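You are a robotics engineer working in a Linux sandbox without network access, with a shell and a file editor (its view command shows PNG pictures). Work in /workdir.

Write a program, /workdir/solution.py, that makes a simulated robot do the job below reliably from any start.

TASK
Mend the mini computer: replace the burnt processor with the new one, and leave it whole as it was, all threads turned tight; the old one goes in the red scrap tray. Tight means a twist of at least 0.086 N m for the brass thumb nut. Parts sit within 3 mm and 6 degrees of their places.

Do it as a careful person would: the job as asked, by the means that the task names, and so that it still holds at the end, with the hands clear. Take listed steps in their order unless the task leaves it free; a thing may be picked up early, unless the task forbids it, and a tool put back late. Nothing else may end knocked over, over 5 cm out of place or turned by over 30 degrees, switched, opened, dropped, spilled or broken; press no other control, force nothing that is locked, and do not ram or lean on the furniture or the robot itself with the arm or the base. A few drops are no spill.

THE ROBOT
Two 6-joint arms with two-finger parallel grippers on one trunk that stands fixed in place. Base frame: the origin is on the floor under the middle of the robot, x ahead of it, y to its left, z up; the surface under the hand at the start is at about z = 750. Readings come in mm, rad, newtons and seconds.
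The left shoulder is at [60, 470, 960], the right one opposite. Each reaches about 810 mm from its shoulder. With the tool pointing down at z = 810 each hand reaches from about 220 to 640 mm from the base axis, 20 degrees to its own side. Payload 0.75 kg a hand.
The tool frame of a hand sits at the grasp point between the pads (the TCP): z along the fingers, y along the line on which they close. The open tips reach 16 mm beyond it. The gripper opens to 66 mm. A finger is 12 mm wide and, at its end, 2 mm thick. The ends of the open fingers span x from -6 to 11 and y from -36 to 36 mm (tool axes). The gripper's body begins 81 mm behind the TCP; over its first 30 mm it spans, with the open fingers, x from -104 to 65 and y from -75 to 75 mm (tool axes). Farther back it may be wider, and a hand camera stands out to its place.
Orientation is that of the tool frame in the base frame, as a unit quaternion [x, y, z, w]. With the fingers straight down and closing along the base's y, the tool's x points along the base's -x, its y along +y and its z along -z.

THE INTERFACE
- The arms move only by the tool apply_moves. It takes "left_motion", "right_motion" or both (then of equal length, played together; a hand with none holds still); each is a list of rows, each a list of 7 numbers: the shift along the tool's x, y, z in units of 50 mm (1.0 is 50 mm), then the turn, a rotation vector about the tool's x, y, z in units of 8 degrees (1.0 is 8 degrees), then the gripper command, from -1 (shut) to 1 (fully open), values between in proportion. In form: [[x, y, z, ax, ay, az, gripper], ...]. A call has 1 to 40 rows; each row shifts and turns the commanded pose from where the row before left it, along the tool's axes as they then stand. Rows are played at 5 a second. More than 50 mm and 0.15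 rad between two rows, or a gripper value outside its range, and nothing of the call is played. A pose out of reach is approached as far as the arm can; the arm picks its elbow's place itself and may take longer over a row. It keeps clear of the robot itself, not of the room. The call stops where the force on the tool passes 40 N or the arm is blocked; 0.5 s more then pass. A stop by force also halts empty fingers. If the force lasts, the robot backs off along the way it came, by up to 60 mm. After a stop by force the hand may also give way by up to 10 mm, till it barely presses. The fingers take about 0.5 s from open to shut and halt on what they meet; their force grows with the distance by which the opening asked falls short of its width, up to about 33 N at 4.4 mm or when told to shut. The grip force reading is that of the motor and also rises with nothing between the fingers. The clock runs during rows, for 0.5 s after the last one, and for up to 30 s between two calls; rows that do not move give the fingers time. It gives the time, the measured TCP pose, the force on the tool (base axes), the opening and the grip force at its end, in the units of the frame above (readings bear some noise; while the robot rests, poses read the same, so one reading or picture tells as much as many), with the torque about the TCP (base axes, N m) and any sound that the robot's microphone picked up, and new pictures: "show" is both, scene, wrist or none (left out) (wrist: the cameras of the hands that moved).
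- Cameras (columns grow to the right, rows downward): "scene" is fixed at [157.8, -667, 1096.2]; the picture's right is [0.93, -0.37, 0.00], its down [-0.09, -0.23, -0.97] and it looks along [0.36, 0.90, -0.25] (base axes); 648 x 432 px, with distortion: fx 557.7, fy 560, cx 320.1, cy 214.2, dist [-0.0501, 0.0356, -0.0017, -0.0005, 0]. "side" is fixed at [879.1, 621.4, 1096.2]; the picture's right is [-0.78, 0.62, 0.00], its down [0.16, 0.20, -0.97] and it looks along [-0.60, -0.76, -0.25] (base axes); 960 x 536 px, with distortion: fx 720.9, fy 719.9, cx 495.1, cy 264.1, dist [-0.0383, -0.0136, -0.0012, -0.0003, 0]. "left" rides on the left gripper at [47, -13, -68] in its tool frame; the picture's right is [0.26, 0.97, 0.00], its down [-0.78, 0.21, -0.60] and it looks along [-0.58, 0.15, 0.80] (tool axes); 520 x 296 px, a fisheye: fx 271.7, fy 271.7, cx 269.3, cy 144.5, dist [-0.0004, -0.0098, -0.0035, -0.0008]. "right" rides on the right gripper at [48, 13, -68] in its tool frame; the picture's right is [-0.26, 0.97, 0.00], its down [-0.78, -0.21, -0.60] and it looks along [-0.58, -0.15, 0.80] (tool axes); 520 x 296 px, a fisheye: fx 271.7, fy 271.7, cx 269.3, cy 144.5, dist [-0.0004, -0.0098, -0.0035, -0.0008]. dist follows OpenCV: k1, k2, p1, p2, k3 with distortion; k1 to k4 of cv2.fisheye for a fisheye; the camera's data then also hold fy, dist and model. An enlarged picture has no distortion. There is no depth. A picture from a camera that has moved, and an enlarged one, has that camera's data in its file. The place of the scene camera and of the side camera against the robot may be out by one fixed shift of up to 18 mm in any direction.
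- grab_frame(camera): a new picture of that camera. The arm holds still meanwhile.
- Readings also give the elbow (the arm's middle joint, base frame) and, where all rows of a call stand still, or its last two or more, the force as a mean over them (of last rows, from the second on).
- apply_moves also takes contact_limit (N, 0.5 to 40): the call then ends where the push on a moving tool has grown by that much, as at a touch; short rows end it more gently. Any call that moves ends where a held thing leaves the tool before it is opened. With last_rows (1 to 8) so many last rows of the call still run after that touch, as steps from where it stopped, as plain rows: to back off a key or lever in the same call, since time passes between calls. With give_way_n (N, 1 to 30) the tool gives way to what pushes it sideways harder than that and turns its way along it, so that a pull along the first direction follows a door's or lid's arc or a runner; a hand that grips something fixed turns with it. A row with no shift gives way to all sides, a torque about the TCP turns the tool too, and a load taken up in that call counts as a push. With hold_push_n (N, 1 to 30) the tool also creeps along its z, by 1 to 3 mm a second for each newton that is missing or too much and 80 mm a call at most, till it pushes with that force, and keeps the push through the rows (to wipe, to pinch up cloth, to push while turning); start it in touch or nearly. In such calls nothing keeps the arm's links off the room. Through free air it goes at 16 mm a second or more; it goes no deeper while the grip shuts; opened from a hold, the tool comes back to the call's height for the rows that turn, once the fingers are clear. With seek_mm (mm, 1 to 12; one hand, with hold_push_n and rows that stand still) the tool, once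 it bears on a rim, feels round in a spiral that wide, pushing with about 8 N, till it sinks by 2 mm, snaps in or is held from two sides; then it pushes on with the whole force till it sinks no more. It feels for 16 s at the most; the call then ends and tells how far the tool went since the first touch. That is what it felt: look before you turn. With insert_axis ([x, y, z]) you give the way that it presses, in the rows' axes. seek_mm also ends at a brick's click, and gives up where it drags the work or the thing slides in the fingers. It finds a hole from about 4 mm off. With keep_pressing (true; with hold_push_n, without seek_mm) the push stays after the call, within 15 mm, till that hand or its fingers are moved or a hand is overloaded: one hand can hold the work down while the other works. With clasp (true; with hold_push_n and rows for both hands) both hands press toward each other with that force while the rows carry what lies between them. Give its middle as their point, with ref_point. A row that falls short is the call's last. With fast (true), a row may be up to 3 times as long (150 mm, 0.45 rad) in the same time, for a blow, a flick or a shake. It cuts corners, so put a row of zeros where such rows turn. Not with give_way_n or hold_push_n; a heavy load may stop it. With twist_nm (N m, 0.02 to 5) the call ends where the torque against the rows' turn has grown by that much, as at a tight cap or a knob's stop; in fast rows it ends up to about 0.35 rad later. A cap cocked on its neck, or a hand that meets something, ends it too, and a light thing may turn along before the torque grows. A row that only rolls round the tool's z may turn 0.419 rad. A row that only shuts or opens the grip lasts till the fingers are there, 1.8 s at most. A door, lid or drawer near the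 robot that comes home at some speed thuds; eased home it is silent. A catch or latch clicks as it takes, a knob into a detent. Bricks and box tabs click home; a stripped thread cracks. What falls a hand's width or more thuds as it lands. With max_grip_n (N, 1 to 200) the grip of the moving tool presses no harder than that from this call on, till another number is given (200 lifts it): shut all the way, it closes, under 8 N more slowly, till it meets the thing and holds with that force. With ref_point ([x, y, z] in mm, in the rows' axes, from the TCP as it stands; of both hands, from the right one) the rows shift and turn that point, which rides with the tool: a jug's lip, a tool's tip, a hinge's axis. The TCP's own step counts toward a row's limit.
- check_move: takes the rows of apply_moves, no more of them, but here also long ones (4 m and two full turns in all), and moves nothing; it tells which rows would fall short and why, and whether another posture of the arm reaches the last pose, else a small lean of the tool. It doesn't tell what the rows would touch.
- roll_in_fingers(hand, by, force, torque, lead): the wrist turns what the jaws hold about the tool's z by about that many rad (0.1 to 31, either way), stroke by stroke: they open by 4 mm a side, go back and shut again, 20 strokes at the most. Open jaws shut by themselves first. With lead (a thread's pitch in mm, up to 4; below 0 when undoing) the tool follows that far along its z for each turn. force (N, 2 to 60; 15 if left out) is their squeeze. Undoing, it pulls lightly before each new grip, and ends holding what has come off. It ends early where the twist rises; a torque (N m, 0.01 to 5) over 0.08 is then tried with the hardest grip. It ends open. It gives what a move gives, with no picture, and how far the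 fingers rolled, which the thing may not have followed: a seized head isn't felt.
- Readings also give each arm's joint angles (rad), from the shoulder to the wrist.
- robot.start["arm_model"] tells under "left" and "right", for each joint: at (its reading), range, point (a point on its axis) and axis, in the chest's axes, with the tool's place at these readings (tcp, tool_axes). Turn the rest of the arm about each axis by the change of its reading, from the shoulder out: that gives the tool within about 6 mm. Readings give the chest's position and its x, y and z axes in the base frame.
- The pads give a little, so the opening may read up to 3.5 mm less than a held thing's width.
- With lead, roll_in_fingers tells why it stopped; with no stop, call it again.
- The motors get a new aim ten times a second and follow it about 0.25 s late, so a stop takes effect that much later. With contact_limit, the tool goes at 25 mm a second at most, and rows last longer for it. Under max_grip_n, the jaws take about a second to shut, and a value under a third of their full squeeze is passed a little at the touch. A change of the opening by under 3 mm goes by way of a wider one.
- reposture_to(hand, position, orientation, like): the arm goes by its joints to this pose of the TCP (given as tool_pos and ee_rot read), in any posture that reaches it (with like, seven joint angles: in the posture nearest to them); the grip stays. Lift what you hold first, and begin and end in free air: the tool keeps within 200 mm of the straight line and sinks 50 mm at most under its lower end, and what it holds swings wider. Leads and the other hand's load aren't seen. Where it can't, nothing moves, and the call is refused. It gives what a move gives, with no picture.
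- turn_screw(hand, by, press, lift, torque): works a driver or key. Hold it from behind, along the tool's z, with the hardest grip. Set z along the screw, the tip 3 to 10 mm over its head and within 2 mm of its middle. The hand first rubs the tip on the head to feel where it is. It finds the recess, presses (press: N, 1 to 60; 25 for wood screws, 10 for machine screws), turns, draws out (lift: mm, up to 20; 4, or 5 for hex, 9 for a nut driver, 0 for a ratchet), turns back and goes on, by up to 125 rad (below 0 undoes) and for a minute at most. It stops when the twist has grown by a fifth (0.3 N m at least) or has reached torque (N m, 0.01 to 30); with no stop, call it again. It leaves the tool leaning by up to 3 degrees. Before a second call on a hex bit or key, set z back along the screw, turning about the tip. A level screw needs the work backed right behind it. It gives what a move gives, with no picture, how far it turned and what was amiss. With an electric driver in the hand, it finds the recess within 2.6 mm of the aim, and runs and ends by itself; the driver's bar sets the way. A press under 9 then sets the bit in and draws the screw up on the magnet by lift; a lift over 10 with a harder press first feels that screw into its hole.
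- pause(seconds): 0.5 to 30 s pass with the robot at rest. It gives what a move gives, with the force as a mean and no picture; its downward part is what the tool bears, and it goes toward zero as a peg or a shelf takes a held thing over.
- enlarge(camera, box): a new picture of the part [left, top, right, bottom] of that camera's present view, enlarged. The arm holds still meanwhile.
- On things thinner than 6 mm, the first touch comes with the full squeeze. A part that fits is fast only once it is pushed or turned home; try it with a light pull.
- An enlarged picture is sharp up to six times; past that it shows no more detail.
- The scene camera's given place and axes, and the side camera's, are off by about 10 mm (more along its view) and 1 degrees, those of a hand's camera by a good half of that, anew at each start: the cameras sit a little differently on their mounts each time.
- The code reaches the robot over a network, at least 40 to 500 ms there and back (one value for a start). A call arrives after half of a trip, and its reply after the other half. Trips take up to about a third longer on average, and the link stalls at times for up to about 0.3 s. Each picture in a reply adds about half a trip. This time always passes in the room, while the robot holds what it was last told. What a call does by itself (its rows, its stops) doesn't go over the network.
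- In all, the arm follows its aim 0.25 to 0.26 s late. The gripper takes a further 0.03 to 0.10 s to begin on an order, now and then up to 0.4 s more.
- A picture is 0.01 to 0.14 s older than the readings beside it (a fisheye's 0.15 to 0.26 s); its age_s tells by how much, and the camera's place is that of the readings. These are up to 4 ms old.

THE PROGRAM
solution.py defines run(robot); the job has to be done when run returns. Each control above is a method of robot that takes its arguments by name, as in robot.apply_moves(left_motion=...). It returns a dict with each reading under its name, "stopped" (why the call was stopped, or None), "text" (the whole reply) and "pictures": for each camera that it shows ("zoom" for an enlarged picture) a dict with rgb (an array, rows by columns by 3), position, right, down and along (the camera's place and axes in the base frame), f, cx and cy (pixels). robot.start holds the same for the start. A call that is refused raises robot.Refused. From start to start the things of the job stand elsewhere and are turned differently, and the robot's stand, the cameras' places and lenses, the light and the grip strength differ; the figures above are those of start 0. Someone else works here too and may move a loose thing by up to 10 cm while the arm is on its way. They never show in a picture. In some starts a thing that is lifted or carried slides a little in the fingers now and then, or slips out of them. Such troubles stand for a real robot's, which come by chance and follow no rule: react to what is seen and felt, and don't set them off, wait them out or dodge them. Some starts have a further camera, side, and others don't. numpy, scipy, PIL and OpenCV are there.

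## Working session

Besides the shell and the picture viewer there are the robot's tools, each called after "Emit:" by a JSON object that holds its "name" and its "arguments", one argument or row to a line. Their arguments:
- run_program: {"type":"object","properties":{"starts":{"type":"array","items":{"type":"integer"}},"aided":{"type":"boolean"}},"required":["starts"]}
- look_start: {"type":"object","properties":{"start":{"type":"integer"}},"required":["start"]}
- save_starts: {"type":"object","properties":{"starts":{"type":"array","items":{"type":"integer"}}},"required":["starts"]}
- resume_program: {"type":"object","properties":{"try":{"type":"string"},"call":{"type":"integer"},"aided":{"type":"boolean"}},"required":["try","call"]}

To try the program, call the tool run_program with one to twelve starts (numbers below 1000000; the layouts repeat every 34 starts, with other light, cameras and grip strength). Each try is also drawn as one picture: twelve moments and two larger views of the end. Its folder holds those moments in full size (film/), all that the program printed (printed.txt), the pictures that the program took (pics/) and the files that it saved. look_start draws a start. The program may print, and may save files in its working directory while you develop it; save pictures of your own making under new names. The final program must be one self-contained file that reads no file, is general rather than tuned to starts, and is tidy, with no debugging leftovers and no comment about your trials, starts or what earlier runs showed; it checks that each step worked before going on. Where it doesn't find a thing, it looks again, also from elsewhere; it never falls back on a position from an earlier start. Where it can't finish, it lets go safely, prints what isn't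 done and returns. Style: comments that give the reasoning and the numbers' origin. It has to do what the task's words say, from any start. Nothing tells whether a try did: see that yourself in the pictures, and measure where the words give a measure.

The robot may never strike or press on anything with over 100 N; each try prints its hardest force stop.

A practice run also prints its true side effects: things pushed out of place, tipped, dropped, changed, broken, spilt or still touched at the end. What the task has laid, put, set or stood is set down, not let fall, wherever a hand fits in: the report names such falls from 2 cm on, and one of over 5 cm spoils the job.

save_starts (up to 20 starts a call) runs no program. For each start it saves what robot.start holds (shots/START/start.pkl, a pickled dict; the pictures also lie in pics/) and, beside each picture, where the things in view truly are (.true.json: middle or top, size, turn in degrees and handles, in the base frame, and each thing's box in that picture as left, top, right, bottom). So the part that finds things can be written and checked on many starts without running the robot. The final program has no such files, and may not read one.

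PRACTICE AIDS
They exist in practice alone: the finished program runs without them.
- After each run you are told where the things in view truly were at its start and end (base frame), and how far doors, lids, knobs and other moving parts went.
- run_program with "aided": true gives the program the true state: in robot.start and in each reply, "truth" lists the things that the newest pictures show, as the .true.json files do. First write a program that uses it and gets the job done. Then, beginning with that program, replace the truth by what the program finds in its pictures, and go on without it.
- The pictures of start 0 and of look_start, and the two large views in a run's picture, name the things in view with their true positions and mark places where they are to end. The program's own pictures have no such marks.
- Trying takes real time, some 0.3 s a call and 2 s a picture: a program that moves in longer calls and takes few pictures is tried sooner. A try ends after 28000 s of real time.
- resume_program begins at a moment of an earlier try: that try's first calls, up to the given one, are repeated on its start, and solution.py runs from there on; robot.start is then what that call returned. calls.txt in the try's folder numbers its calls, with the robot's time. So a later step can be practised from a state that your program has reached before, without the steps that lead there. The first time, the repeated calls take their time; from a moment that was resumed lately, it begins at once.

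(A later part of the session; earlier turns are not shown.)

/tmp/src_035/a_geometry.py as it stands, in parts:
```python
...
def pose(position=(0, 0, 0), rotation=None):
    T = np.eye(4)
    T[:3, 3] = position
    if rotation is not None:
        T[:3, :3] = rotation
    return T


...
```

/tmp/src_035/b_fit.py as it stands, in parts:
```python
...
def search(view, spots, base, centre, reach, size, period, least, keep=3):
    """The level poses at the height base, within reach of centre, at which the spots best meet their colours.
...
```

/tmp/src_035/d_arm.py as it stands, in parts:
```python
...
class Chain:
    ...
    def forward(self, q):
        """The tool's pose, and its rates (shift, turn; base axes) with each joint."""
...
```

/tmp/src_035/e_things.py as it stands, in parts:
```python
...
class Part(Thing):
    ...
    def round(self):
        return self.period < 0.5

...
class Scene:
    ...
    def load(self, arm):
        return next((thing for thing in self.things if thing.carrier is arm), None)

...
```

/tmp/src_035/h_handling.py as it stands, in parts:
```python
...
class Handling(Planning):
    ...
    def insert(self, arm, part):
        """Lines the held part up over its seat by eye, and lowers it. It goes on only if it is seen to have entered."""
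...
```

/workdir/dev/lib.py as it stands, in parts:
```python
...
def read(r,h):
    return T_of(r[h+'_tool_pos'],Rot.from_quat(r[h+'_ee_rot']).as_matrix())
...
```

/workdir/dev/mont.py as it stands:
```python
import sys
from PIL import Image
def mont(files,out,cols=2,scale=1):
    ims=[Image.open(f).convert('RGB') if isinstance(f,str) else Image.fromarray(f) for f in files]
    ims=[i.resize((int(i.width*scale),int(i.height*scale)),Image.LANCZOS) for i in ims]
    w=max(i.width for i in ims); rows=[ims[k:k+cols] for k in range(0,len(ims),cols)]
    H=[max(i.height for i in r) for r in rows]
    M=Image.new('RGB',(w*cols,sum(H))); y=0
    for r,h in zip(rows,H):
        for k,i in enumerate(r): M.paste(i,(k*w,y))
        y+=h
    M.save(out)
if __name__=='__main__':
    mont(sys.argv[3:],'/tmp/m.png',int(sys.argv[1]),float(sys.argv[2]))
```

```bash
cd /workdir; cat src/f_looking.py
```

```text
# ----------------------------------------------------------------------------
# Looking with a hand's camera
# ----------------------------------------------------------------------------

SURE = 0.56     # share of a shape's edges found: a right fit finds 0.7 or more, a wrong one under 0.45


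class Looking(Scene):
    def view(self, arm, point=None, half=148):
        """An enlarged picture round a point, or of all that shows between the fingers."""
        middle = np.array([arm.lens.width, arm.lens.height]) / 2
        pixel = middle if point is None else arm.lens.project(apply(inv(arm.camera), point))
        pixel = np.clip(pixel, half, 2 * middle - half)
        box = [int(x) for x in (*(pixel - half), *(pixel + half))]
        picture = Picture(self.robot.enlarge(camera=arm.side, box=box)["pictures"]["zoom"], arm.cast)
        return View(picture, arm.camera, [(fingers(arm.gap), arm.T, 1.0)])

    def overview(self, arm):
        picture = Picture(self.robot.grab_frame(camera=arm.side)["pictures"][arm.side], arm.cast)
        return View(picture, arm.camera, [(fingers(arm.gap), arm.T, 1.0)])

    def behind(self, view, *but):
        """The view, with all known things but these as hiding what lies behind them."""
        hiders = [(thing.shape, thing.T, 0.5) for thing in self.others(*but) if not thing.doubt]
        return View(view.picture, view.camera, view.hiders + hiders)

    def whole(self, thing, but=()):
        """A thing's shape together with what rides on it."""
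        shape = copy.deepcopy(thing.shape)
        for part in self.things:
            if part.carrier is thing and not part.doubt:
                shape.add(part.shape, part.local, () if part in but else ("plate", "fan", "block", "substrate", "lid"))
        return shape

    def fit(self, view, thing, T, shift, angle, but=()):
        """Fits a thing to a view near T; shift (mm) and angle (degrees) tell how near."""
        fit = locate([self.behind(view, thing)], self.whole(thing, but), T, spread(shift, angle))
        # A side of the bar is mostly seen at such a slant that its two edges show as one.
        fit.good = fit.score > SURE - 0.08 * (thing is self.bar) and fit.count >= 40
        return fit

    def spot(self, view, thing, but=()):
        """Fits a thing near its last pose, and keeps the result if it is good. What it rests on tells how it can lie."""
        if isinstance(thing.carrier, Arm) and abs(thing.local[1, 2]) < 0.7:
            # Flat pads leave a thing free only to slide and to swing between them.
            up = unit(thing.local[:3, 2] * (1, 0, 1))
            across = np.array([0, np.copysign(1, thing.local[1, 1]), 0])
            held, tip = pose(thing.local[:3, 3] * (1, 0, 1), np.c_[np.cross(across, up), across, up]), pose((0, 0, TIP - 3))
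            guesses = [(thing.carrier.T @ held, (2.5, 0.4, 2.5), (0.7, 5, 0.5))]
            guesses += [(thing.carrier.T @ nudge(tip, (0, 0, 0, 0, swing * DEG, 0)) @ inv(tip) @ held, (6, 1, 6), (3, 12, 2))
                        for swing in (0, 25, -25, 50, -50)]
        elif tilt_of(thing.T) > 6 * DEG:
            guesses = [(thing.T, 1.5, 2), (thing.T, 4, 9)]
        elif thing.carrier is self.computer:
            guesses = [(self.computer.T @ level(thing.local), (1, 1, 1.2), (1, 1, 1.5)), (thing.T, 3.5, 6)]
        else:
            guesses = [(level(thing.T), (3, 3, 1.5), (0.6, 0.6, 2)), (thing.T, (7, 7, 4), (3, 3, 6))]
        for guess in guesses:
            fit = self.fit(view, thing, *guess, but)
            if fit.good:
                thing.put(fit.T, thing.carrier)
                if thing in self.nuts and self.sits(thing):         # its stud holds it upright
                    thing.local = flat(*apply(thing.local, (0, 0, thing.size[2] / 2)) - (0, 0, thing.size[2] / 2))
                return True
        return False

    def see(self, arm, *things):
        """Looks at things close to the hand, and tells whether all of them were where they were expected."""
        view = self.view(arm)
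        if things[0].carrier is self.computer:
            things = (self.computer, *things)
        return all([self.spot(view, thing, things) for thing in things])

    def marked_corner(self, view, part):
        """Which corner of a processor (0 to 3) bears the yellow triangle, or None if that doesn't show clearly."""
        yellow = []
        for quarter in range(4):
            points = apply(part.T @ flat(0, 0, 4.4, quarter * np.pi / 2), np.c_[MARK, np.zeros(len(MARK))])
            pixels = view.picture.project(apply(inv(view.camera), points))
            yellow.append(-np.median(view.picture.sample(pixels[None], view.picture.shades()[1] - view.picture.shades()[2] / 2)))
        second, first = np.sort(yellow)[-2:]
        return int(np.argmax(yellow)) if first - second > 0.15 else None

    def viewpoint(self, arm, point, distance, swing=0.0, pitch=0.0):
        """A tool pose whose camera has the point that far away, just above the fingertips in its picture."""
        way = distance * unit(np.array([10, 0, TIP]) - arm.eye[:3, 3])
        for lean in np.arange(0, 70, 5) * DEG:      # the farther the point, the more the hand leans out
            T = arm.leaning(pointing_down(point, arm.bearing(point) + swing, pitch), lean) @ pose(-arm.eye[:3, 3] - way)
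            T = raised(T, max(0, self.headroom(arm, T, 45, margin=15 + (FULL_OPENING - arm.opening) / 2, gap=20)))
            if arm.distance(T[:3, 3]) > 240 and arm.reaches(T, 15):
                return T
        raise Trouble(f"the {arm.side} hand can't get a view of {np.round(point)}")

    def gaze(self, arm, *aim):
        """Takes the camera to a viewpoint. Empty fingers open wide there, to free its view."""
        self.travel(arm, self.viewpoint(arm, *aim), 260)
        if self.load(arm) is None and arm.opening < FULL_OPENING:
            arm.grip(FULL_OPENING)

    def learn_eye(self, arm):
        """The camera sits differently on its mount each time: the fingers, whose shape is known, tell how."""
        for opening in (50, 40, 58):
            arm.grip(opening)
            x = int(arm.lens.project(apply(inv(arm.eye), (TIP_X, 0, TIP)))[0])
            zoom = self.robot.enlarge(camera=arm.side, box=[x - 150, 10, x + 150, arm.lens.height])
            view = View(Picture(zoom["pictures"]["zoom"]), arm.eye)
            fit = locate([view], fingers(opening), np.eye(4), spread((6, 6, 11), 0.6, arm.eye))
            if fit.score > SURE:
                arm.eye = inv(fit.T) @ arm.eye
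                break
            arm.move(pose((0, 0.1 * arm.chain.shoulder[1], 0)) @ arm.T)     # against another background
        else:
            raise Trouble(f"the {arm.side} camera doesn't show the fingers")
        # The fingers are a colourless grey, so their shade in the first picture is the camera's colour cast.
        pixels = patch(arm.lens.width / 2, arm.lens.height / 2, arm.lens.width - 9, arm.lens.height - 9, 6)
        grey = fingers(FULL_OPENING).hides(arm.eye[:3, 3], apply(arm.eye, 200 * arm.lens.rays(pixels)), -2)
        arm.cast = np.array([np.median(arm.lens.sample(pixels[None, grey], shade)) for shade in arm.lens.shades()[:2]])
        arm.opening = FULL_OPENING

    def calibrate(self, arm, doubt, anchored=False):
        """Finds the joints' zero errors (doubt: their size in degrees) from five views of the level computer.

        With anchored, the other arm has found the computer, but for its own waist's error, which no view tells.
        This arm is then thought of as standing where the two agree.
        """
        def on_bench():
            return flat(*self.computer.T[:2, 3], self.bench.height, yaw_of(self.computer.T))

        start, first, sights = arm.offsets, on_bench(), []
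        hold = np.array([2, 2, 1, DEG, 2 * DEG] if anchored else [100, 100, 2, 1, 1e-4])
        waist = pose((self.right if arm is self.left else self.left).chain.shoulder)

        def place(x):
            return waist @ flat(0, 0, 0, x[10]) @ inv(waist) @ nudge(first, np.r_[x[6:9], 0, 0, x[9]])

        def errors(x):
            misses = [gap_between(arm.chain.forward(q + x[:6])[0], place(x) @ inv(seen))
                      / np.repeat([1, 0.25 * DEG], 3) for q, seen in sights]       # what one view is good for
            return np.concatenate([(x[:6] - start) / (doubt * DEG), x[6:] / hold, *misses])

        for distance, swing, pitch in ((290, 0, 0), (230, 50, 10), (230, -55, -12), (180, 0, -15), (170, -10, 12), (210, 25, 0), (210, -25, 0)):
            self.gaze(arm, self.computer.middle, distance, swing * DEG, pitch * DEG)
            off = doubt / 1.3 if not sights else 1 if len(sights) == 1 else 0.6
            fit = self.fit(self.view(arm, self.computer.middle), self.computer, self.computer.T, off * np.array([7, 7, 4]), off * np.array([1.3, 1.3, 2]))
            if not fit.good:
                self.find(arm, self.computer)
                first, sights = on_bench(), []
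                continue
            sights.append((arm.q, inv(arm.T) @ fit.T))
            x = least_squares(errors, np.r_[arm.offsets, np.zeros(5)], x_scale="jac").x
            arm.offsets = x[:6]
            self.computer.put(place(x))
            if len(sights) == 5:
                break
        if len(sights) < 4 or errors(x)[11:].std() > 1.2:
            raise Trouble(f"the {arm.side} hand's views of the computer don't agree")
        if anchored:
            arm.chain.displace(first @ inv(self.computer.T))
            self.computer.put(first)
        self.bench.height = self.computer.T[2, 3]

    def hunt(self, arm, view, thing, centre, reach, doubt=1.0, least=0.45):
        """Seeks a thing in a view by its colours, and makes sure of it by its edges."""
        base = self.bench.height + (REST_HEIGHT / 2 if thing is self.new else 0)
        spots = self.whole(thing).top_spots()
        if thing is not self.new:
            around = border(*thing.size[:2] + 22, 10)
            spots.append(("wood", np.c_[around, np.zeros(len(around))]))
        for T, _ in search(self.behind(view, thing), spots, base, centre, reach, thing.size[0], thing.period, least):
            if thing.known:
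                T = T @ flat(0, 0, 0, thing.period * round(wrap(yaw_of(thing.T) - yaw_of(T)) / thing.period))
            middle = apply(T, (0, 0, thing.size[2] / 2))
            half = np.clip(0.9 * arm.lens.f[0] * thing.size[0] / np.linalg.norm(middle - view.camera[:3, 3]), 40, 148)
            close = self.view(arm, middle, half)
            turns = (0, thing.alike) if thing.alike else (0,)
            fits = [self.fit(close, thing, T @ flat(0, 0, 0, yaw), doubt * np.array([4, 4, 5]), (doubt, doubt, 5)) for yaw in turns]
            fit = max(fits, key=lambda fit: fit.score)
            if fit.good and fit.score > 0.65:
                thing.put(fit.T)
                return True
        return False

    def find(self, arm, thing, doubt=1.0):
        """Looks for a thing on the bench: round its last place, then all over the arm's side."""
        small = thing.size[1] < 58
        places = [(x, np.sign(arm.chain.shoulder[1]) * y) for y in (70, 250, -60, 430) for x in (420, 330, 510)]
        if thing.known:
            places = [thing.T[:2, 3] + step for step in [(0, 0), *polygon(0, 0, 95, 6)]] + places
        for place in places:
            try:
                self.gaze(arm, np.r_[place, self.bench.height], 260 if small else 370, 0, 10 * DEG)
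            except Trouble:
                continue
            if self.hunt(arm, self.view(arm) if small else self.overview(arm), thing, place, 170 if small else 280, doubt):
                return
        raise Trouble(f"{thing.name} is nowhere to be seen")

    def survey(self, arm):
        """Finds the chip rest and the tray, and maps the bare bench."""
        x, y = self.computer.T[:2, 3]
        views = []
        for place in ((x - 90, y - 90), (x - 90, y + 170), (x + 40, y + 120), (460, 450), (330, 480)):
            self.gaze(arm, np.r_[place, self.bench.height], 380, 0, 20 * DEG)
            views.append(self.overview(arm))
            for thing in (self.rest, self.tray):
                if not thing.known:
                    self.hunt(arm, views[-1], thing, place, 260, least=0.78)
        if not self.rest.known:
            self.find(arm, self.rest)
        for view in views:
            self.bench.note(view)
        for thing in self.standing():
            self.bench.wood[self.bench.under(thing, 14)] = 1        # with the strip that it hides or shades
        self.bench.find_edge()

    def steady_views(self, arm, point, distance, angles):
        """Views of a point by (swing, pitch). Where one shows the computer, that tells its pose better than the joints do."""
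        views = []
        for swing, pitch in angles:
            with contextlib.suppress(Trouble):
                self.gaze(arm, point, distance, swing * DEG, pitch * DEG)
                view = self.view(arm)
                fit = self.fit(view, self.computer, self.computer.T, (3, 3, 1.5), (0.6, 0.6, 2))
                shift = self.computer.T @ inv(fit.T) if fit.good and fit.count > 250 else np.eye(4)
                views.append(View(view.picture, shift @ view.camera, [(shape, shift @ T, swell) for shape, T, swell in view.hiders]))
        return views

    def over_case(self, points):
        return np.all(np.abs(apply(inv(self.computer.T), points)[..., :2]) < CASE / 2 + 5, -1)

    def strewn(self, part, place, count=30000):
        """Random turns and middles for a part that has fallen near the place, onto the bench or onto the computer."""
        random = np.random.default_rng(0)
        middles = np.c_[place[:2] + random.uniform(-120, 120, (count, 2)), np.full(count, self.bench.height)]
        most = (np.pi, np.arcsin(min(1, 65 / part.size[0])), np.pi if part.small else np.pi / 2)
        angles = random.uniform(-1, 1, (count, 3)) * most
        angles[:, 1:] *= random.choice([0, 0.5, 1], (count, 1))
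        R = Rotation.from_euler("ZYX", angles).as_matrix()
        middles[:, 2] += self.over_case(middles) * random.uniform(14, 65, count) + np.abs(R[:, 2]) @ part.size / 2
        return R, middles

    def candidates(self, views, part, place):
        """Fits of a fallen part near the place, the best first. Its pins or guides may have caught it, too."""
        twins = [(thing.shape, thing.T, 1.5) for thing in self.others(part) if np.all(thing.size == part.size)]
        clues = [Clues(View(view.picture, view.camera, view.hiders + twins), part.shape, part.size) for view in views]
        starts = breed(clues, *self.strewn(part, place), lambda middles: self.clearance(middles[:, None], part) > 0)
        starts += [T for start in starts[:1] + starts[4:6] for T in part.other_ways(start)]
        starts.append(self.computer.T @ raised(part.seat, part.stops))
        views = [self.behind(view, part).without_known_edges() for view in views]
        fits = [refine(views, part.shape, T, T, spread(3, 8), 2.5) for T in starts]
        return [fit for fit in ranked(fits, clues) if fit.score > 0.42]

    def open_angles(self, arm, part, distance):
        """Three (swing, pitch), well apart and rather slantwise, from which other things hide little of the part."""
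        points, choices, picked = apply(part.T, thinned(part.shape.points, 40)), [], []
        for swing, pitch in itertools.product(range(-160, 161, 40), (-8, 20)):
            with contextlib.suppress(Trouble):
                eye = apply(self.viewpoint(arm, part.middle, distance, swing * DEG, pitch * DEG), arm.eye[:3, 3])
                hidden = [thing.shape.hides(apply(inv(thing.T), eye), apply(inv(thing.T), points)) for thing in self.others(part)]
                choices.append((np.any(hidden, 0).mean() + abs(swing) / 2000 + pitch / 400, unit(eye - part.middle), (swing, pitch)))
        while len(picked) < min(3, len(choices)):
            picked.append(min(choices, key=lambda one: one[0] + sum(10 * max(one[1] @ two[1] - 0.75, 0) ** 2 for two in picked)))
        return sorted((angles for *_, angles in picked), reverse=True)

    def examine(self, arm, part):
        """Looks at what may be the part from three sides, and tries all the ways that it can lie there."""
        distance = 150 + part.size[0] / 2
        views = self.steady_views(arm, part.middle, distance, self.open_angles(arm, part, distance))
        if len(views) < 2:
            return False
        clues = [Clues(view, part.shape, part.size) for view in views]
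        views = [self.behind(view, part).without_known_edges() for view in views]
        if part.round:
            fits = [refine(views, part.shape, T, T, spread(3, 12), 2.5) for T in [part.T, *part.other_ways(part.T, 40)]]
        else:
            fits = [locate(views, part.shape, T, spread(4, 6), budget=8000) for T in part.other_ways(part.T)]
            fits += [locate(views[::-1], part.shape, fit.T, spread(4, 8)) for fit in ranked(fits, clues)[:2]]
        fits = ranked(fits, clues)
        if not fits or fits[0].count < 120:
            return False
        # The views' poses may disagree by a millimetre or two. Fitted alone each finds more, also of a wrong thing.
        T = fits[0].T
        alone = np.concatenate([refine([view], part.shape, T, T, spread(1, 0.5), 1.5).found for view in views])
        if fits[0].score < SURE and not (len(alone) and alone.mean() > SURE + 0.1):
            return False
        part.put(T)
        return True

    def seek(self, arm, part):
        """Finds a part that may lie anyhow: round where it was last, then farther and farther from there."""
        last = part.T
        steps = [(0, 0), (0, 0), *polygon(0, 0, 160, 6), *polygon(0, 0, 300, 10)]
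        tried = []
        for count, step in enumerate(steps):
            place = np.r_[last[:2, 3] + step, self.bench.height + 20]
            if self.bench.from_edge(place) < 0:
                continue
            part.put(last)
            part.doubt = 60
            angles = ((-160, -10), (-105, -10), (0, 22), (105, -10), (160, -10)) if count == 1 else ((-70, -8), (0, 10), (70, -8))
            views = self.steady_views(arm, place, 250, angles)
            fits = self.candidates(views, part, place) if len(views) > 1 else []
            for fit in fits:
                if sum(k == count for k, _ in tried) == 2:
                    break
                if any(np.linalg.norm(fit.T[:3, 3] - T[:3, 3]) < (20 if k == count else 5 * (count > 1)) for k, T in tried):
                    continue
                tried.append((count, fit.T))
                part.put(fit.T)
                part.doubt = 25
                if self.examine(arm, part):
                    return self.adopt(part, last)
        part.put(last)
        part.doubt = 60
        raise Lost(f"{part.name} is nowhere to be seen")

    def refind(self, arm, thing):
        """Looks at where a thing should be, and seeks it if it isn't there. One view doesn't tell how a part lies askew."""
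        stays_level = thing in (self.computer, self.rest, self.tray)
        for swing in () if thing.doubt else (0, 0.6):
            self.gaze(arm, thing.middle, 150 + thing.size[0] / 2, swing)
            view = self.view(arm)
            if thing.carrier is self.computer:
                self.spot(view, self.computer, [thing])
            if self.spot(view, thing) and (stays_level or self.sits(thing) or self.stands(thing)):
                return
        if not stays_level:
            return self.seek(arm, thing)
        thing.doubt = 110       # someone may have moved it by 10 cm
        self.find(arm, thing)

    def adopt(self, part, last):
        """Of the poses that look the same, a found part gets the one nearest to its last. The bar is alike on both faces."""
        T = part.T
        if part is self.bar and T[2, 2] < 0:
            T = T @ pose((0, 0, 5.8), turn((np.pi, 0, 0)))
        T = max((T @ flat(0, 0, 0, yaw) for yaw in np.arange(0, 6.28, part.period)), key=lambda T: T[:3, 0] @ last[:3, 0])
        part.put(T, self.computer if self.over_case(part.middle) else None)
```

```bash
cd /workdir; R=runs/035_start228; python dev/mont.py 2 1.5 $R/648_v.jpg $R/650_v.jpg $R/630_v.jpg $R/662_v.jpg
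```

```text
(no output)
```

View /tmp/m.png

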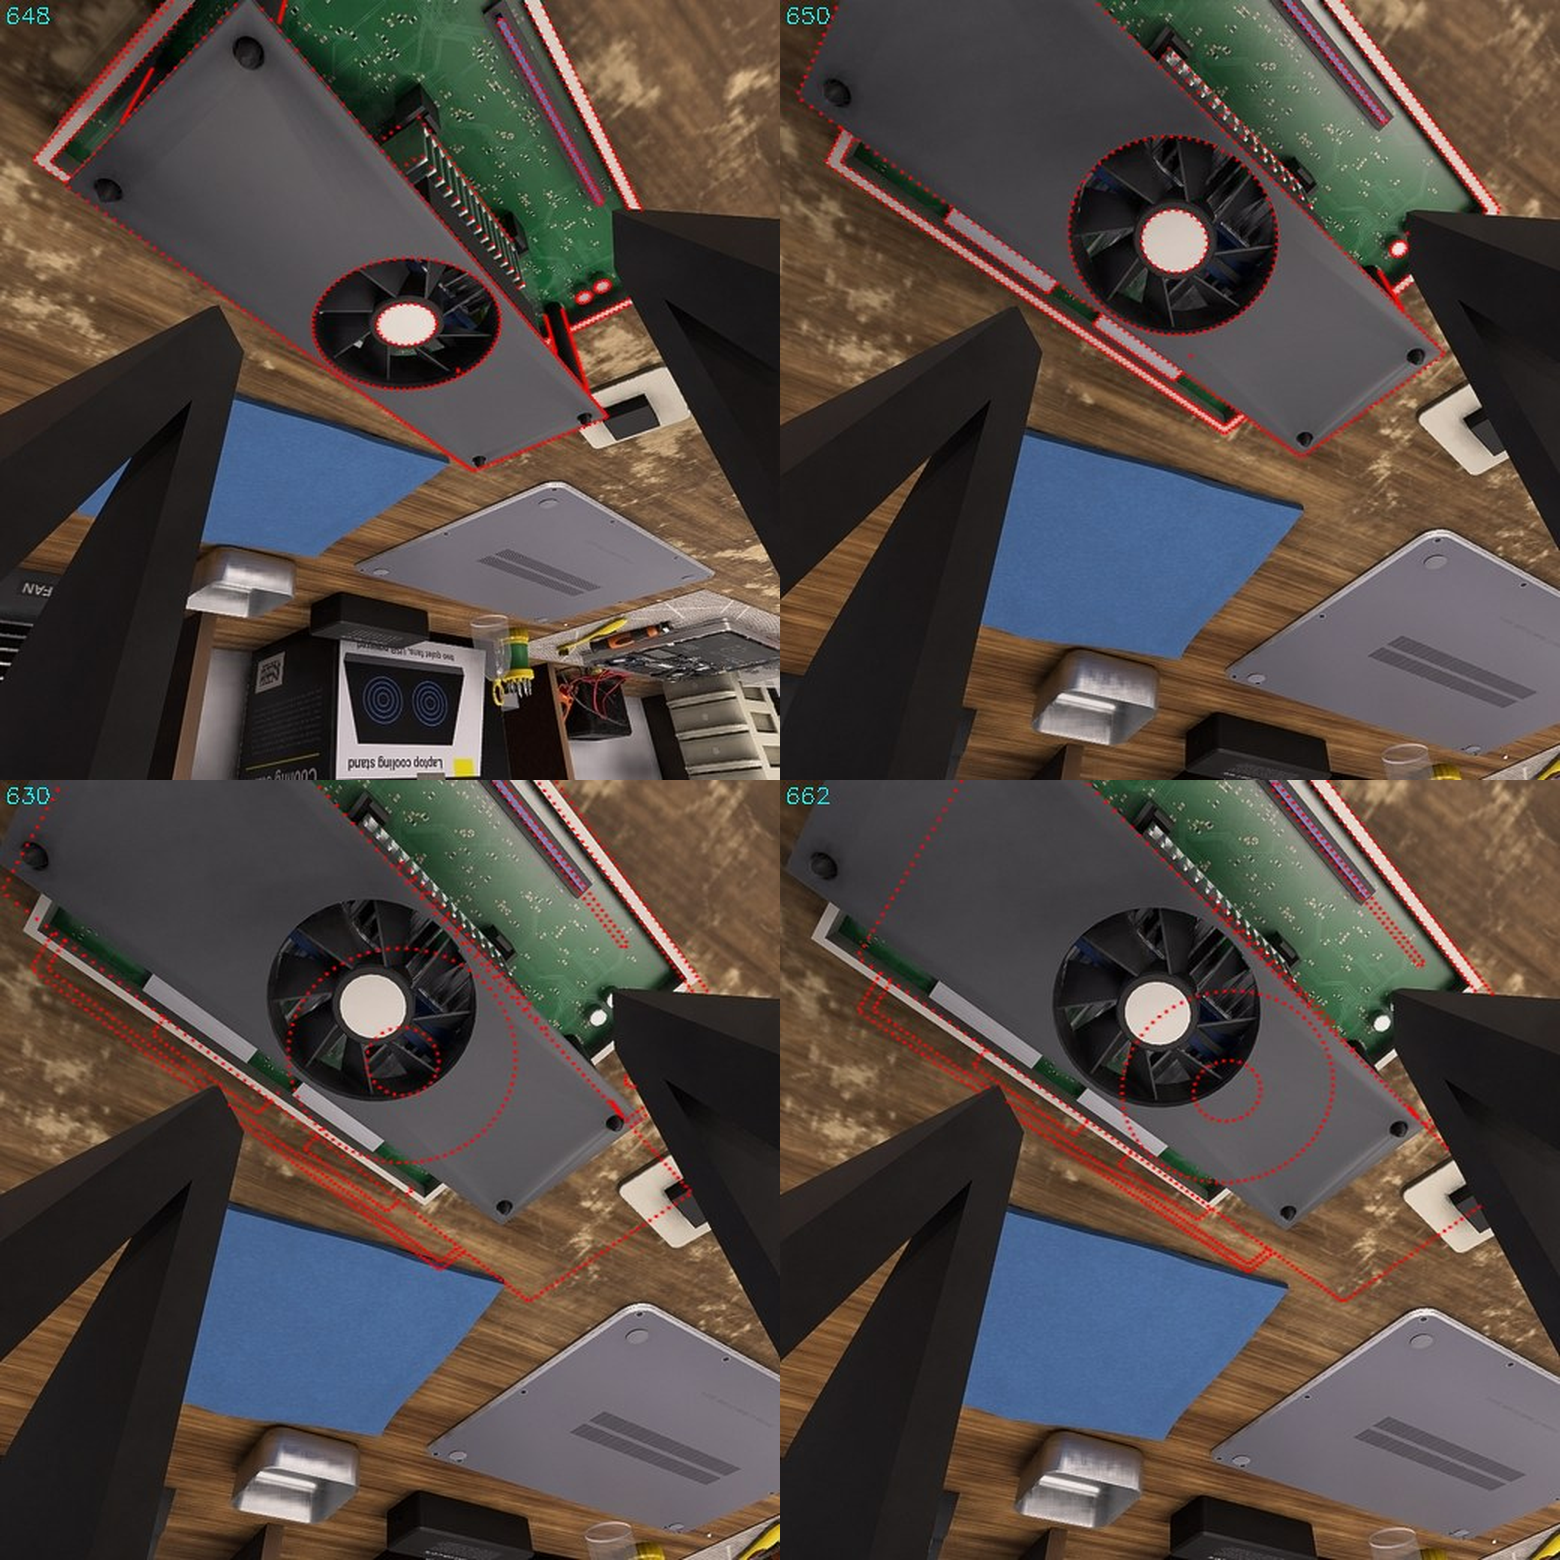

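```bash
cd /workdir; cat > /tmp/cal.py <<'E'
import glob,re,numpy as np
for f in sorted(glob.glob('/workdir/runs/03[345]_start*/log.txt')):
    L=open(f).read().split('\n'); i=0
    out=[]
    for i,l in enumerate(L):
        m=re.search(r'> \d+ t\d+ calibrate (\w) (\S+)',l)
        if m:
            fits=[]
            for l2 in L[i+1:]:
                if 'offsets' in l2: off=re.search(r'offsets \[(.*?)\]',l2).group(1); break
                g=re.search(r'fit computer \S+ (BAD)? \[(.*?)\] \[(.*?)\]',l2)
                if g: fits.append((g.group(1),np.array(g.group(2).split(),float),np.array(g.group(3).split(),float)))
            w=max(range(2,len(fits)),key=lambda k:np.linalg.norm(fits[k][2]))
            out.append('%s%s:%d %.1f/%.1f%s'%(m.group(1),m.group(2)[0],w,np.linalg.norm(fits[w][1]),np.linalg.norm(fits[w][2]),'B' if any(x[0] for x in fits) else ''))
    print(f[14:26],out[:4])
E
python /tmp/cal.py; python - <<'E'
import pickle,numpy as np
for n in (642,644,646,648,650,667,669):
    d=pickle.load(open('/workdir/runs/035_start228/%d_v.pkl'%n,'rb')); print(n,d['q'].round(2),d['tool'][:3,2].round(2))
E
```

```text
033_start204 ['L3:3 2.0/0.5', 'L0:3 1.3/0.4', 'R3:3 0.4/0.2']
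033_start205 ['L3:2 0.5/0.1', 'L0:2 0.6/0.2', 'R3:3 0.3/0.4']
033_start206 ['L3:2 2.0/0.2', 'R3:4 1.0/0.2']
033_start207 ['L3:2 0.4/0.5', 'R3:2 1.6/0.3']
033_start208 ['L3:3 1.5/0.4', 'R3:2 2.4/0.3']
033_start209 ['L3:3 1.0/0.4', 'R3:3 0.6/0.5']
033_start210 ['L3:3 0.9/0.4', 'R3:2 2.2/0.4']
033_start211 ['L3:3 2.2/0.6', 'R3:2 2.4/0.6']
033_start212 ['L3:4 1.9/0.3', 'L0:3 1.5/0.7', 'R3:2 2.4/0.3']
033_start213 ['L3:4 0.5/0.4', 'R3:4 2.6/0.4']
033_start214 ['L3:3 1.0/0.4', 'R3:3 3.1/0.4']
033_start215 ['L3:3 1.3/0.4']
034_start216 ['L3:2 1.6/0.2', 'R3:3 1.0/0.4']
034_start217 ['L3:2 1.3/0.4', 'R3:4 0.3/0.6']
034_start218 ['L3:3 1.3/0.6', 'L0:3 1.7/0.7', 'R3:2 3.2/0.4']
034_start219 ['L3:2 1.3/0.6', 'L0:4 0.3/0.2', 'R3:2 1.8/0.4']
034_start220 ['L3:3 1.5/0.5', 'L0:4 0.5/0.2', 'R3:2 1.3/0.2']
034_start221 ['L3:2 1.5/0.4', 'L0:2 1.4/0.2']
034_start222 ['L3:3 0.8/0.2', 'R3:2 2.3/0.2']
034_start223 ['L3:2 1.2/0.5', 'R3:2 0.8/0.2']
034_start224 ['L3:4 0.5/0.3', 'R3:2 0.1/0.1']
034_start225 ['L3:2 2.3/0.3', 'R3:4 0.8/0.3']
034_start226 ['L3:3 2.1/0.5', 'R3:4 1.5/0.3']
034_start227 ['L3:3 1.6/0.5']
035_start228 ['L3:3 0.3/0.3', 'R3:4 6.0/1.8B', 'R3:4 14.8/2.1', 'R3:4 9.7/2.7B']
035_start229 ['L3:3 2.0/0.4', 'L0:3 0.7/0.2', 'R3:2 0.5/0.3']
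035_start230 ['L3:4 1.5/0.4', 'R3:2 1.3/0.2']
035_start231 ['L3:3 1.4/0.5', 'R3:2 2.2/0.4']
035_start232 ['L3:3 1.7/0.5', 'R3:2 1.8/0.5']
035_start233 ['L3:3 1.6/0.5', 'R3:4 0.6/0.3']
035_start234 ['L3:3 1.2/0.3', 'L0:3 0.9/0.2', 'R3:4 1.1/0.6']
035_start235 ['L3:3 1.7/0.2']
035_start236 ['L3:3 1.7/0.4', 'R3:2 0.4/0.3']
035_start237 ['L3:2 3.5/0.4', 'R3:3 1.8/0.4']
035_start238 ['L3:2 1.4/0.5', 'L0:3 1.1/0.3', 'R3:2 2.8/0.4']
035_start239 ['L3:3 0.6/0.2', 'L0:4 0.6/0.4', 'R3:2 1.4/0.4']
642 [ 1.04  0.68  0.83 -0.05  1.71  0.06] [-0.01 -0.02 -1.  ]
644 [ 1.04  0.86  0.61 -0.19  1.72 -0.82] [ 0.12 -0.06 -0.99]
646 [ 1.18  0.82  0.81 -0.25  1.5   1.17] [ 0.2  -0.01 -0.98]
648 [ 1.01  0.58  1.37 -0.06  0.97  0.04] [ 0.15  0.22 -0.96]
650 [ 1.    1.07  0.44 -0.02  1.71  0.2 ] [-0.04  0.   -1.  ]
667 [ 0.99  0.8   0.78 -0.06  1.58 -0.42] [ 0.01  0.02 -1.  ]
669 [ 1.04  0.94  0.59 -0.05  1.68  0.49] [-0.01 -0.02 -1.  ]
```

```bash
cd /workdir/runs/035_start228; ls pics | sed -n '1,3p'; ls pics | grep -E '^(64|65)' ; sed -n '645,652p' calls.txt | cut -c1-300; python - <<'E'
import sys; sys.path.insert(0,'/workdir/dev')
from x import *
import glob
for n in (642,644,646,648,650,662,667,669):
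    d=pickle.load(open('%d_v.pkl'%n,'rb'))
    fs=glob.glob('pics/%d_*.json'%n)
    if fs:
        j=json.load(open(fs[0])); print(n,{k:j[k] for k in j if k in('position','age_s','along')},d['camera'][:3,3].round(1),d['camera'][:3,2].round(3))
E
```

```text
000_left.json
000_left.png
000_right.json
649_zoom.json
649_zoom.png
652_zoom.json
652_zoom.png
659_zoom.json
659_zoom.png
645 966.5 s apply_moves
646 966.6 s enlarge
647 970.2 s apply_moves
648 970.3 s enlarge
649 972.8 s apply_moves
650 973.0 s enlarge
651 974.5 s apply_moves
652 976.6 s apply_moves
```

```bash
cd /workdir/runs/035_start228; ls pics | wc -l; ls pics | tr '\n' ' ' | cut -c1-1500; echo; cat pics/649_zoom.json | tr -d ' \n'; echo; python - <<'E'
import sys; sys.path.insert(0,'/workdir/dev')
from x import *
import glob
n,J,_=pickle.load(open(sorted(glob.glob('job_*.pkl'))[-1],'rb')); print(n)
a=J.right
eye0=inv(pose(pickle.load(open(sorted(glob.glob('job_*.pkl'))[0],'rb'))[1].right.read_pose[:3,3],pickle.load(open(sorted(glob.glob('job_*.pkl'))[0],'rb'))[1].right.read_pose[:3,:3]))@a.lens.told_pose
for f in sorted(glob.glob('pics/*_zoom.json')):
    k=int(os.path.basename(f).split('_')[0])
    if k<615: continue
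    j=json.load(open(f))
    for m in (k-1,k,k+1):
        if os.path.exists('%d_v.pkl'%m):
            d=pickle.load(open('%d_v.pkl'%m,'rb')); T=a.chain.forward(d['q'])[0]@eye0
            print(k,m,j.get('age_s'),(np.array(j['position'])-T[:3,3]).round(1),d['q'].round(2))
E
```

```text
502
000_left.json 000_left.png 000_right.json 000_right.png 000_scene.json 000_scene.png 000_side.json 000_side.png 002_zoom.json 002_zoom.png 004_zoom.json 004_zoom.png 008_left.json 008_left.png 009_zoom.json 009_zoom.png 012_zoom.json 012_zoom.png 014_zoom.json 014_zoom.png 017_zoom.json 017_zoom.png 019_zoom.json 019_zoom.png 022_zoom.json 022_zoom.png 024_left.json 024_left.png 025_zoom.json 025_zoom.png 028_left.json 028_left.png 030_left.json 030_left.png 031_zoom.json 031_zoom.png 034_left.json 034_left.png 036_left.json 036_left.png 039_zoom.json 039_zoom.png 041_zoom.json 041_zoom.png 053_zoom.json 053_zoom.png 056_zoom.json 056_zoom.png 058_zoom.json 058_zoom.png 063_zoom.json 063_zoom.png 065_zoom.json 065_zoom.png 071_zoom.json 071_zoom.png 074_zoom.json 074_zoom.png 076_zoom.json 076_zoom.png 080_zoom.json 080_zoom.png 091_zoom.json 091_zoom.png 098_zoom.json 098_zoom.png 105_zoom.json 105_zoom.png 111_zoom.json 111_zoom.png 119_zoom.json 119_zoom.png 126_zoom.json 126_zoom.png 134_zoom.json 134_zoom.png 139_zoom.json 139_zoom.png 143_zoom.json 143_zoom.png 148_zoom.json 148_zoom.png 150_zoom.json 150_zoom.png 153_zoom.json 153_zoom.png 156_zoom.json 156_zoom.png 164_zoom.json 164_zoom.png 172_zoom.json 172_zoom.png 181_zoom.json 181_zoom.png 188_zoom.json 188_zoom.png 193_zoom.json 193_zoom.png 199_zoom.json 199_zoom.png 207_zoom.json 207_zoom.png 211_zoom.json 211_zoom.png 216_zoom.json 216_zoom.png 220_zoom.json 220_zoom.png 225_zoom.json 225_zoom.png 227_zoom.js

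{"position":[306.5,66.4,999.6],"right":[0.673,0.7376,0.0554],"down":[0.5606,-0.5574,0.6123],"along":[0.4825,-0.3811,-0.7887],"f":369.1,"cx":280.8,"cy":251.9,"age_s":0.221}
597
618 618 0.219 [ 77.6 298.2   9.2] [ 1.22  1.    0.88 -0.07  1.05 -0.28]
628 628 0.204 [ 52.7 152.1 -24.7] [ 1.01  0.58  1.36 -0.07  0.98  0.05]
630 630 0.227 [ 25.   97.9 -41. ] [ 1.    1.1   0.39 -0.02  1.75  0.2 ]
632 632 0.223 [  96.   167.7 -197.4] [ 1.07  0.5   0.97 -0.06  1.73  0.09]
632 633 0.223 [  96.   167.7 -197.4] [ 1.07  0.5   0.97 -0.06  1.73  0.09]
635 635 0.235 [ 11.3 145.6 -74. ] [ 0.99  0.79  0.8  -0.05  1.57 -0.42]
637 637 0.217 [ 10.6 169.5 -90.5] [ 1.04  0.95  0.57 -0.05  1.69  0.5 ]
649 648 0.221 [ -0.1 129.5  72.3] [ 1.01  0.58  1.37 -0.06  0.97  0.04]
649 650 0.221 [-29.6  74.5  54.6] [ 1.    1.07  0.44 -0.02  1.71  0.2 ]
659 658 0.234 [  90.6  369.6 -122.2] [ 1.18  0.83  0.78 -0.24  1.51  1.18]
659 660 0.234 [ 43.7 478.7 -85. ] [ 1.02  0.6   1.34 -0.06  1.    0.05]
663 662 0.206 [ 21.  428.7 -96.1] [ 1.    1.1   0.39 -0.02  1.75  0.2 ]
663 664 0.206 [  90.9  496.2 -250.8] [ 1.07  0.51  0.96 -0.06  1.73  0.09]
665 664 0.217 [   8.9   12.  -244.6] [ 1.07  0.51  0.96 -0.06  1.73  0.09]
665 665 0.217 [   8.9   12.  -244.6] [ 1.07  0.51  0.96 -0.06  1.73  0.09]
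675 674 0.198 [-13.4  -5.6   0.1] [ 1.04  0.69  0.8  -0.06  1.71  0.06]
675 676 0.198 [-78.9  -3.   29.2] [ 1.04  0.84  0.64 -0.19  1.71 -0.82]
677 676 0.193 [ -1.8   1.4 -11.5] [ 1.04  0.84  0.64 -0.19  1.71 -0.82]
677 678 0.193 [ 99.5 -98.7  42.5] [ 1.18  0.82  0.8  -0.25  1.5   1.17]
679 678 0.208 [-1.5  0.8  2.9] [ 1.18  0.82  0.8  -0.25  1.5   1.17]
679 680 0.208 [-48.4 109.3  40.8] [ 1.01  0.59  1.36 -0.06  0.98  0.04]
682 682 0.21 [-30.1 -55.3  -8.6] [ 1.    1.11  0.38 -0.02  1.74  0.2 ]
684 684 0.199 [  72.7   72.4 -151. ] [ 1.07  0.5   0.99 -0.06  1.72  0.09]
684 685 0.199 [  72.7   72.4 -151. ] [ 1.07  0.5   0.99 -0.06  1.72  0.09]
687 687 0.218 [-87.5 -24.4  98.5] [ 0.99  0.79  0.78 -0.05  1.57 -0.43]
689 689 0.197 [ 39.6 -59.9  19.9] [ 1.04  0.94  0.58 -0.05  1.68  0.49]
696 696 0.19 [-68.5  -1.6  23.9] [ 1.04  0.84  0.64 -0.19  1.71 -0.82]
698 698 0.192 [ 102.5 -100.6   48.1] [ 1.18  0.82  0.78 -0.25  1.5   1.17]
700 700 0.21 [-46.6 107.8  42.8] [ 1.02  0.6   1.35 -0.06  0.99  0.04]
702 702 0.208 [-30.1 -55.1 -16.6] [ 1.    1.07  0.44 -0.02  1.71  0.2 ]
708 708 0.216 [-70.4  -1.4  40.5] [ 1.04  0.85  0.63 -0.19  1.71 -0.81]
710 710 0.198 [ 101.1 -100.2   48.7] [ 1.18  0.82  0.8  -0.25  1.5   1.18]
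713 712 0.209 [-48.3 108.2  35.9] [ 1.01  0.6   1.33 -0.06  1.    0.04]
713 714 0.209 [-73.7  58.8  18.8] [ 1.    1.08  0.41 -0.02  1.74  0.2 ]
715 714 0.201 [-27.2 -49.9 -17.9] [ 1.    1.08  0.41 -0.02  1.74  0.2 ]
715 716 0.201 [  41.7   18.9 -162.4] [ 1.06  0.51  0.97 -0.05  1.72  0.08]
717 716 0.217 [  69.6   69.2 -150.2] [ 1.06  0.51  0.97 -0.05  1.72  0.08]
717 717 0.217 [  69.6   69.2 -150.2] [ 1.06  0.51  0.97 -0.05  1.72  0.08]
720 719 0.216 [-86.2 -20.8 100.8] [ 0.99  0.79  0.79 -0.05  1.57 -0.43]
720 721 0.216 [-42.4 -78.6 125.8] [ 1.04  0.94  0.6  -0.05  1.68  0.49]
722 721 0.191 [ 42.2 -57.   23.5] [ 1.04  0.94  0.6  -0.05  1.68  0.49]
729 728 0.211 [-67.1   3.4  30. ] [ 1.04  0.83  0.66 -0.19  1.7  -0.82]
729 730 0.211 [ 35.  -99.   79.9] [ 1.18  0.82  0.8  -0.25  1.49  1.17]
731 730 0.206 [ 100.6 -101.6   50.8] [ 1.18  0.82  0.8  -0.25  1.49  1.17]
731 732 0.206 [53.   6.6 92.9] [ 1.01  0.6   1.35 -0.06  0.98  0.05]
733 732 0.204 [-47.7 106.9  39.1] [ 1.01  0.6   1.35 -0.06  0.98  0.05]
733 734 0.204 [-74.6  55.6  22.1] [ 1.    1.08  0.41 -0.02  1.73  0.2 ]
735 734 0.199 [-28.4 -53.  -16.2] [ 1.    1.08  0.41 -0.02  1.73  0.2 ]
735 736 0.199 [  41.7   12.9 -161.4] [ 1.07  0.52  0.96 -0.06  1.73  0.08]
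737 736 0.198 [  71.7   66.7 -151.4] [ 1.07  0.52  0.96 -0.06  1.73  0.08]
737 737 0.198 [  71.7   66.7 -151.4] [ 1.07  0.52  0.96 -0.06  1.73  0.08]
740 739 0.214 [-87.7 -23.   95.9] [ 0.99  0.78  0.8  -0.05  1.57 -0.43]
740 741 0.214 [-45.1 -83.  120.8] [ 1.04  0.94  0.59 -0.05  1.68  0.49]
742 741 0.216 [ 43.1 -57.6  24.2] [ 1.04  0.94  0.59 -0.05  1.68  0.49]
750 750 0.199 [ 35.8 -99.4  79.6] [ 1.18  0.82  0.8  -0.25  1.49  1.17]
752 752 0.207 [53.9  9.4 96.8] [ 1.01  0.59  1.35 -0.06  0.98  0.04]
754 754 0.192 [-74.7  57.7  30.3] [ 1.    1.09  0.4  -0.02  1.74  0.2 ]
756 756 0.214 [  40.    15.4 -167.3] [ 1.06  0.51  0.97 -0.05  1.71  0.08]
756 757 0.214 [  40.    15.4 -167.3] [ 1.06  0.51  0.97 -0.05  1.71  0.08]
758 757 0.22 [  69.2   68.4 -146. ] [ 1.06  0.51  0.97 -0.05  1.71  0.08]
758 759 0.22 [-15.2  46.2 -50.5] [ 0.99  0.8   0.78 -0.05  1.57 -0.43]
762 761 0.195 [-13.5 -56.6  78.7] [ 1.04  0.94  0.59 -0.05  1.68  0.5 ]
766 766 0.198 [-36.   99.4 -78. ] [ 1.04  0.69  0.82 -0.06  1.71  0.06]
768 768 0.203 [-53.6  -8.9 -93.4] [ 1.04  0.84  0.62 -0.19  1.72 -0.82]
770 770 0.192 [ 74.3 -57.3 -18.1] [ 1.17  0.82  0.8  -0.24  1.5   1.16]
773 772 0.221 [-42.  -17.3 165.1] [ 1.01  0.59  1.36 -0.06  0.98  0.04]
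773 774 0.221 [-70.  -71.2 143.5] [ 1.    1.09  0.38 -0.02  1.75  0.2 ]
775 774 0.22 [ 15.3 -49.   46.4] [ 1.    1.09  0.38 -0.02  1.75  0.2 ]
775 776 0.22 [ 86.6  22.  -91.1] [ 1.07  0.51  1.   -0.06  1.72  0.09]
777 776 0.219 [  42.4   80.3 -115.9] [ 1.07  0.51  1.   -0.06  1.72  0.09]
777 777 0.219 [  42.4   80.3 -115.9] [ 1.07  0.51  1.   -0.06  1.72  0.09]
785 786 0.215 [ 64.4  -4.  -24.6] [ 1.04  0.7   0.81 -0.06  1.7   0.06]
787 786 0.21 [-37.5  98.5 -74. ] [ 1.04  0.7   0.81 -0.06  1.7   0.06]
787 788 0.21 [-102.3   99.5  -50.7] [ 1.04  0.84  0.63 -0.19  1.71 -0.82]
789 788 0.212 [-54.9  -8.9 -94. ] [ 1.04  0.84  0.63 -0.19  1.71 -0.82]
789 790 0.212 [  46.5 -109.   -39.3] [ 1.18  0.82  0.8  -0.25  1.5   1.17]
791 790 0.204 [ 74.6 -56.5 -18.5] [ 1.18  0.82  0.8  -0.25  1.5   1.17]
791 792 0.204 [28.7 53.3 20.2] [ 1.02  0.59  1.35 -0.07  0.99  0.04]
794 794 0.19 [-71.9 -67.5 146.1] [ 1.    1.09  0.39 -0.02  1.74  0.2 ]
796 796 0.192 [ 83.3  17.7 -93.2] [ 1.06  0.52  0.97 -0.05  1.72  0.09]
796 797 0.192 [ 83.3  17.7 -93.2] [ 1.06  0.52  0.97 -0.05  1.72  0.09]
798 797 0.21 [  41.2   77.6 -118.5] [ 1.06  0.52  0.97 -0.05  1.72  0.09]
798 799 0.21 [-42.4  55.7 -24.2] [ 0.99  0.8   0.77 -0.05  1.58 -0.42]
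```

```bash
cd /workdir; cat > /tmp/still.py <<'E'
import sys; sys.path.insert(0,'/workdir/dev')
from x import *
import glob
for R in sys.argv[1:]:
    J=pickle.load(open(sorted(glob.glob(R+'/job_*.pkl'))[0],'rb'))[1]
    P=[f for f in sorted(glob.glob(R+'/pics/*.json')) if not os.path.basename(f).startswith('000') and 'true' not in f]
    V=sorted(glob.glob(R+'/*_v.pkl'),key=lambda f:int(os.path.basename(f).split('_')[0]))
    out=[];E=[]
    for f,v in zip(P[::-1],V[::-1]):
        j=json.load(open(f)); d=pickle.load(open(v,'rb')); a=getattr(J,d['side'])
        T=a.chain.forward(d['q'])[0]@a.eye; e=np.array(j['position'])-T[:3,3]; E.append(np.linalg.norm(e))
        if E[-1]>1.5: out.append((os.path.basename(v)[:3],e.round(1).tolist(),d['q'].round(2).tolist()))
    print(R,len(P),len(V),np.percentile(E,[50,90,99]).round(2),len(out)); [print('  ',o) for o in out[:12]]
E
python /tmp/still.py runs/035_start228 runs/035_start229 runs/035_start232
```

```text
runs/035_start228 247 245 [0.74 1.12 1.84] 5
   ('774', [0.8, 0.5, -2.4], [1.0, 1.09, 0.38, -0.02, 1.75, 0.2])
   ('736', [-0.2, -1.0, 1.1], [1.07, 0.52, 0.96, -0.06, 1.73, 0.08])
   ('734', [0.7, 0.5, 3.1], [1.0, 1.08, 0.41, -0.02, 1.73, 0.2])
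   ('687', [-0.4, -0.8, -1.7], [0.99, 0.79, 0.78, -0.05, 1.57, -0.43])
   ('336', [-0.2, 0.8, -1.5], [0.89, 0.64, 1.4, -0.06, 1.09, -0.03])
runs/035_start229 181 179 [0.81 1.32 1.67] 9
   ('594', [1.4, -0.3, 0.6], [1.04, 0.77, 1.11, -0.0, 1.29, 2.49])
   ('312', [1.3, 0.9, -0.1], [0.84, 0.46, 1.88, -0.01, 0.82, -1.59])
   ('287', [1.4, 0.9, -0.4], [0.98, 0.83, 1.18, 0.0, 1.18, -1.02])
   ('268', [1.4, 0.9, -0.2], [0.99, 0.79, 1.17, -0.01, 1.22, -1.02])
   ('229', [1.6, -0.2, 0.3], [1.05, 0.86, 0.99, -0.01, 1.3, -2.68])
   ('215', [1.8, 0.1, -0.1], [1.05, 0.86, 1.0, -0.0, 1.31, -2.69])
   ('123', [1.6, 0.1, 0.0], [0.91, 0.7, 1.31, -0.02, 1.15, -2.69])
   ('110', [1.4, -0.5, -0.2], [0.9, 0.7, 1.31, -0.01, 1.16, -2.7])
   ('079', [1.0, 1.1, -0.4], [0.99, 0.75, 1.1, -0.01, 1.33, -1.01])
runs/035_start232 201 199 [0.67 1.05 1.6 ] 3
   ('743', [0.7, -1.2, -1.4], [0.98, 0.87, 0.69, -0.17, 1.42, -0.85])
   ('301', [-0.9, 0.6, -1.4], [0.82, 0.79, 1.16, 0.03, 1.21, -0.91])
   ('076', [0.7, 1.1, -0.9], [0.74, 0.71, 1.3, 0.02, 1.15, -2.7])
```

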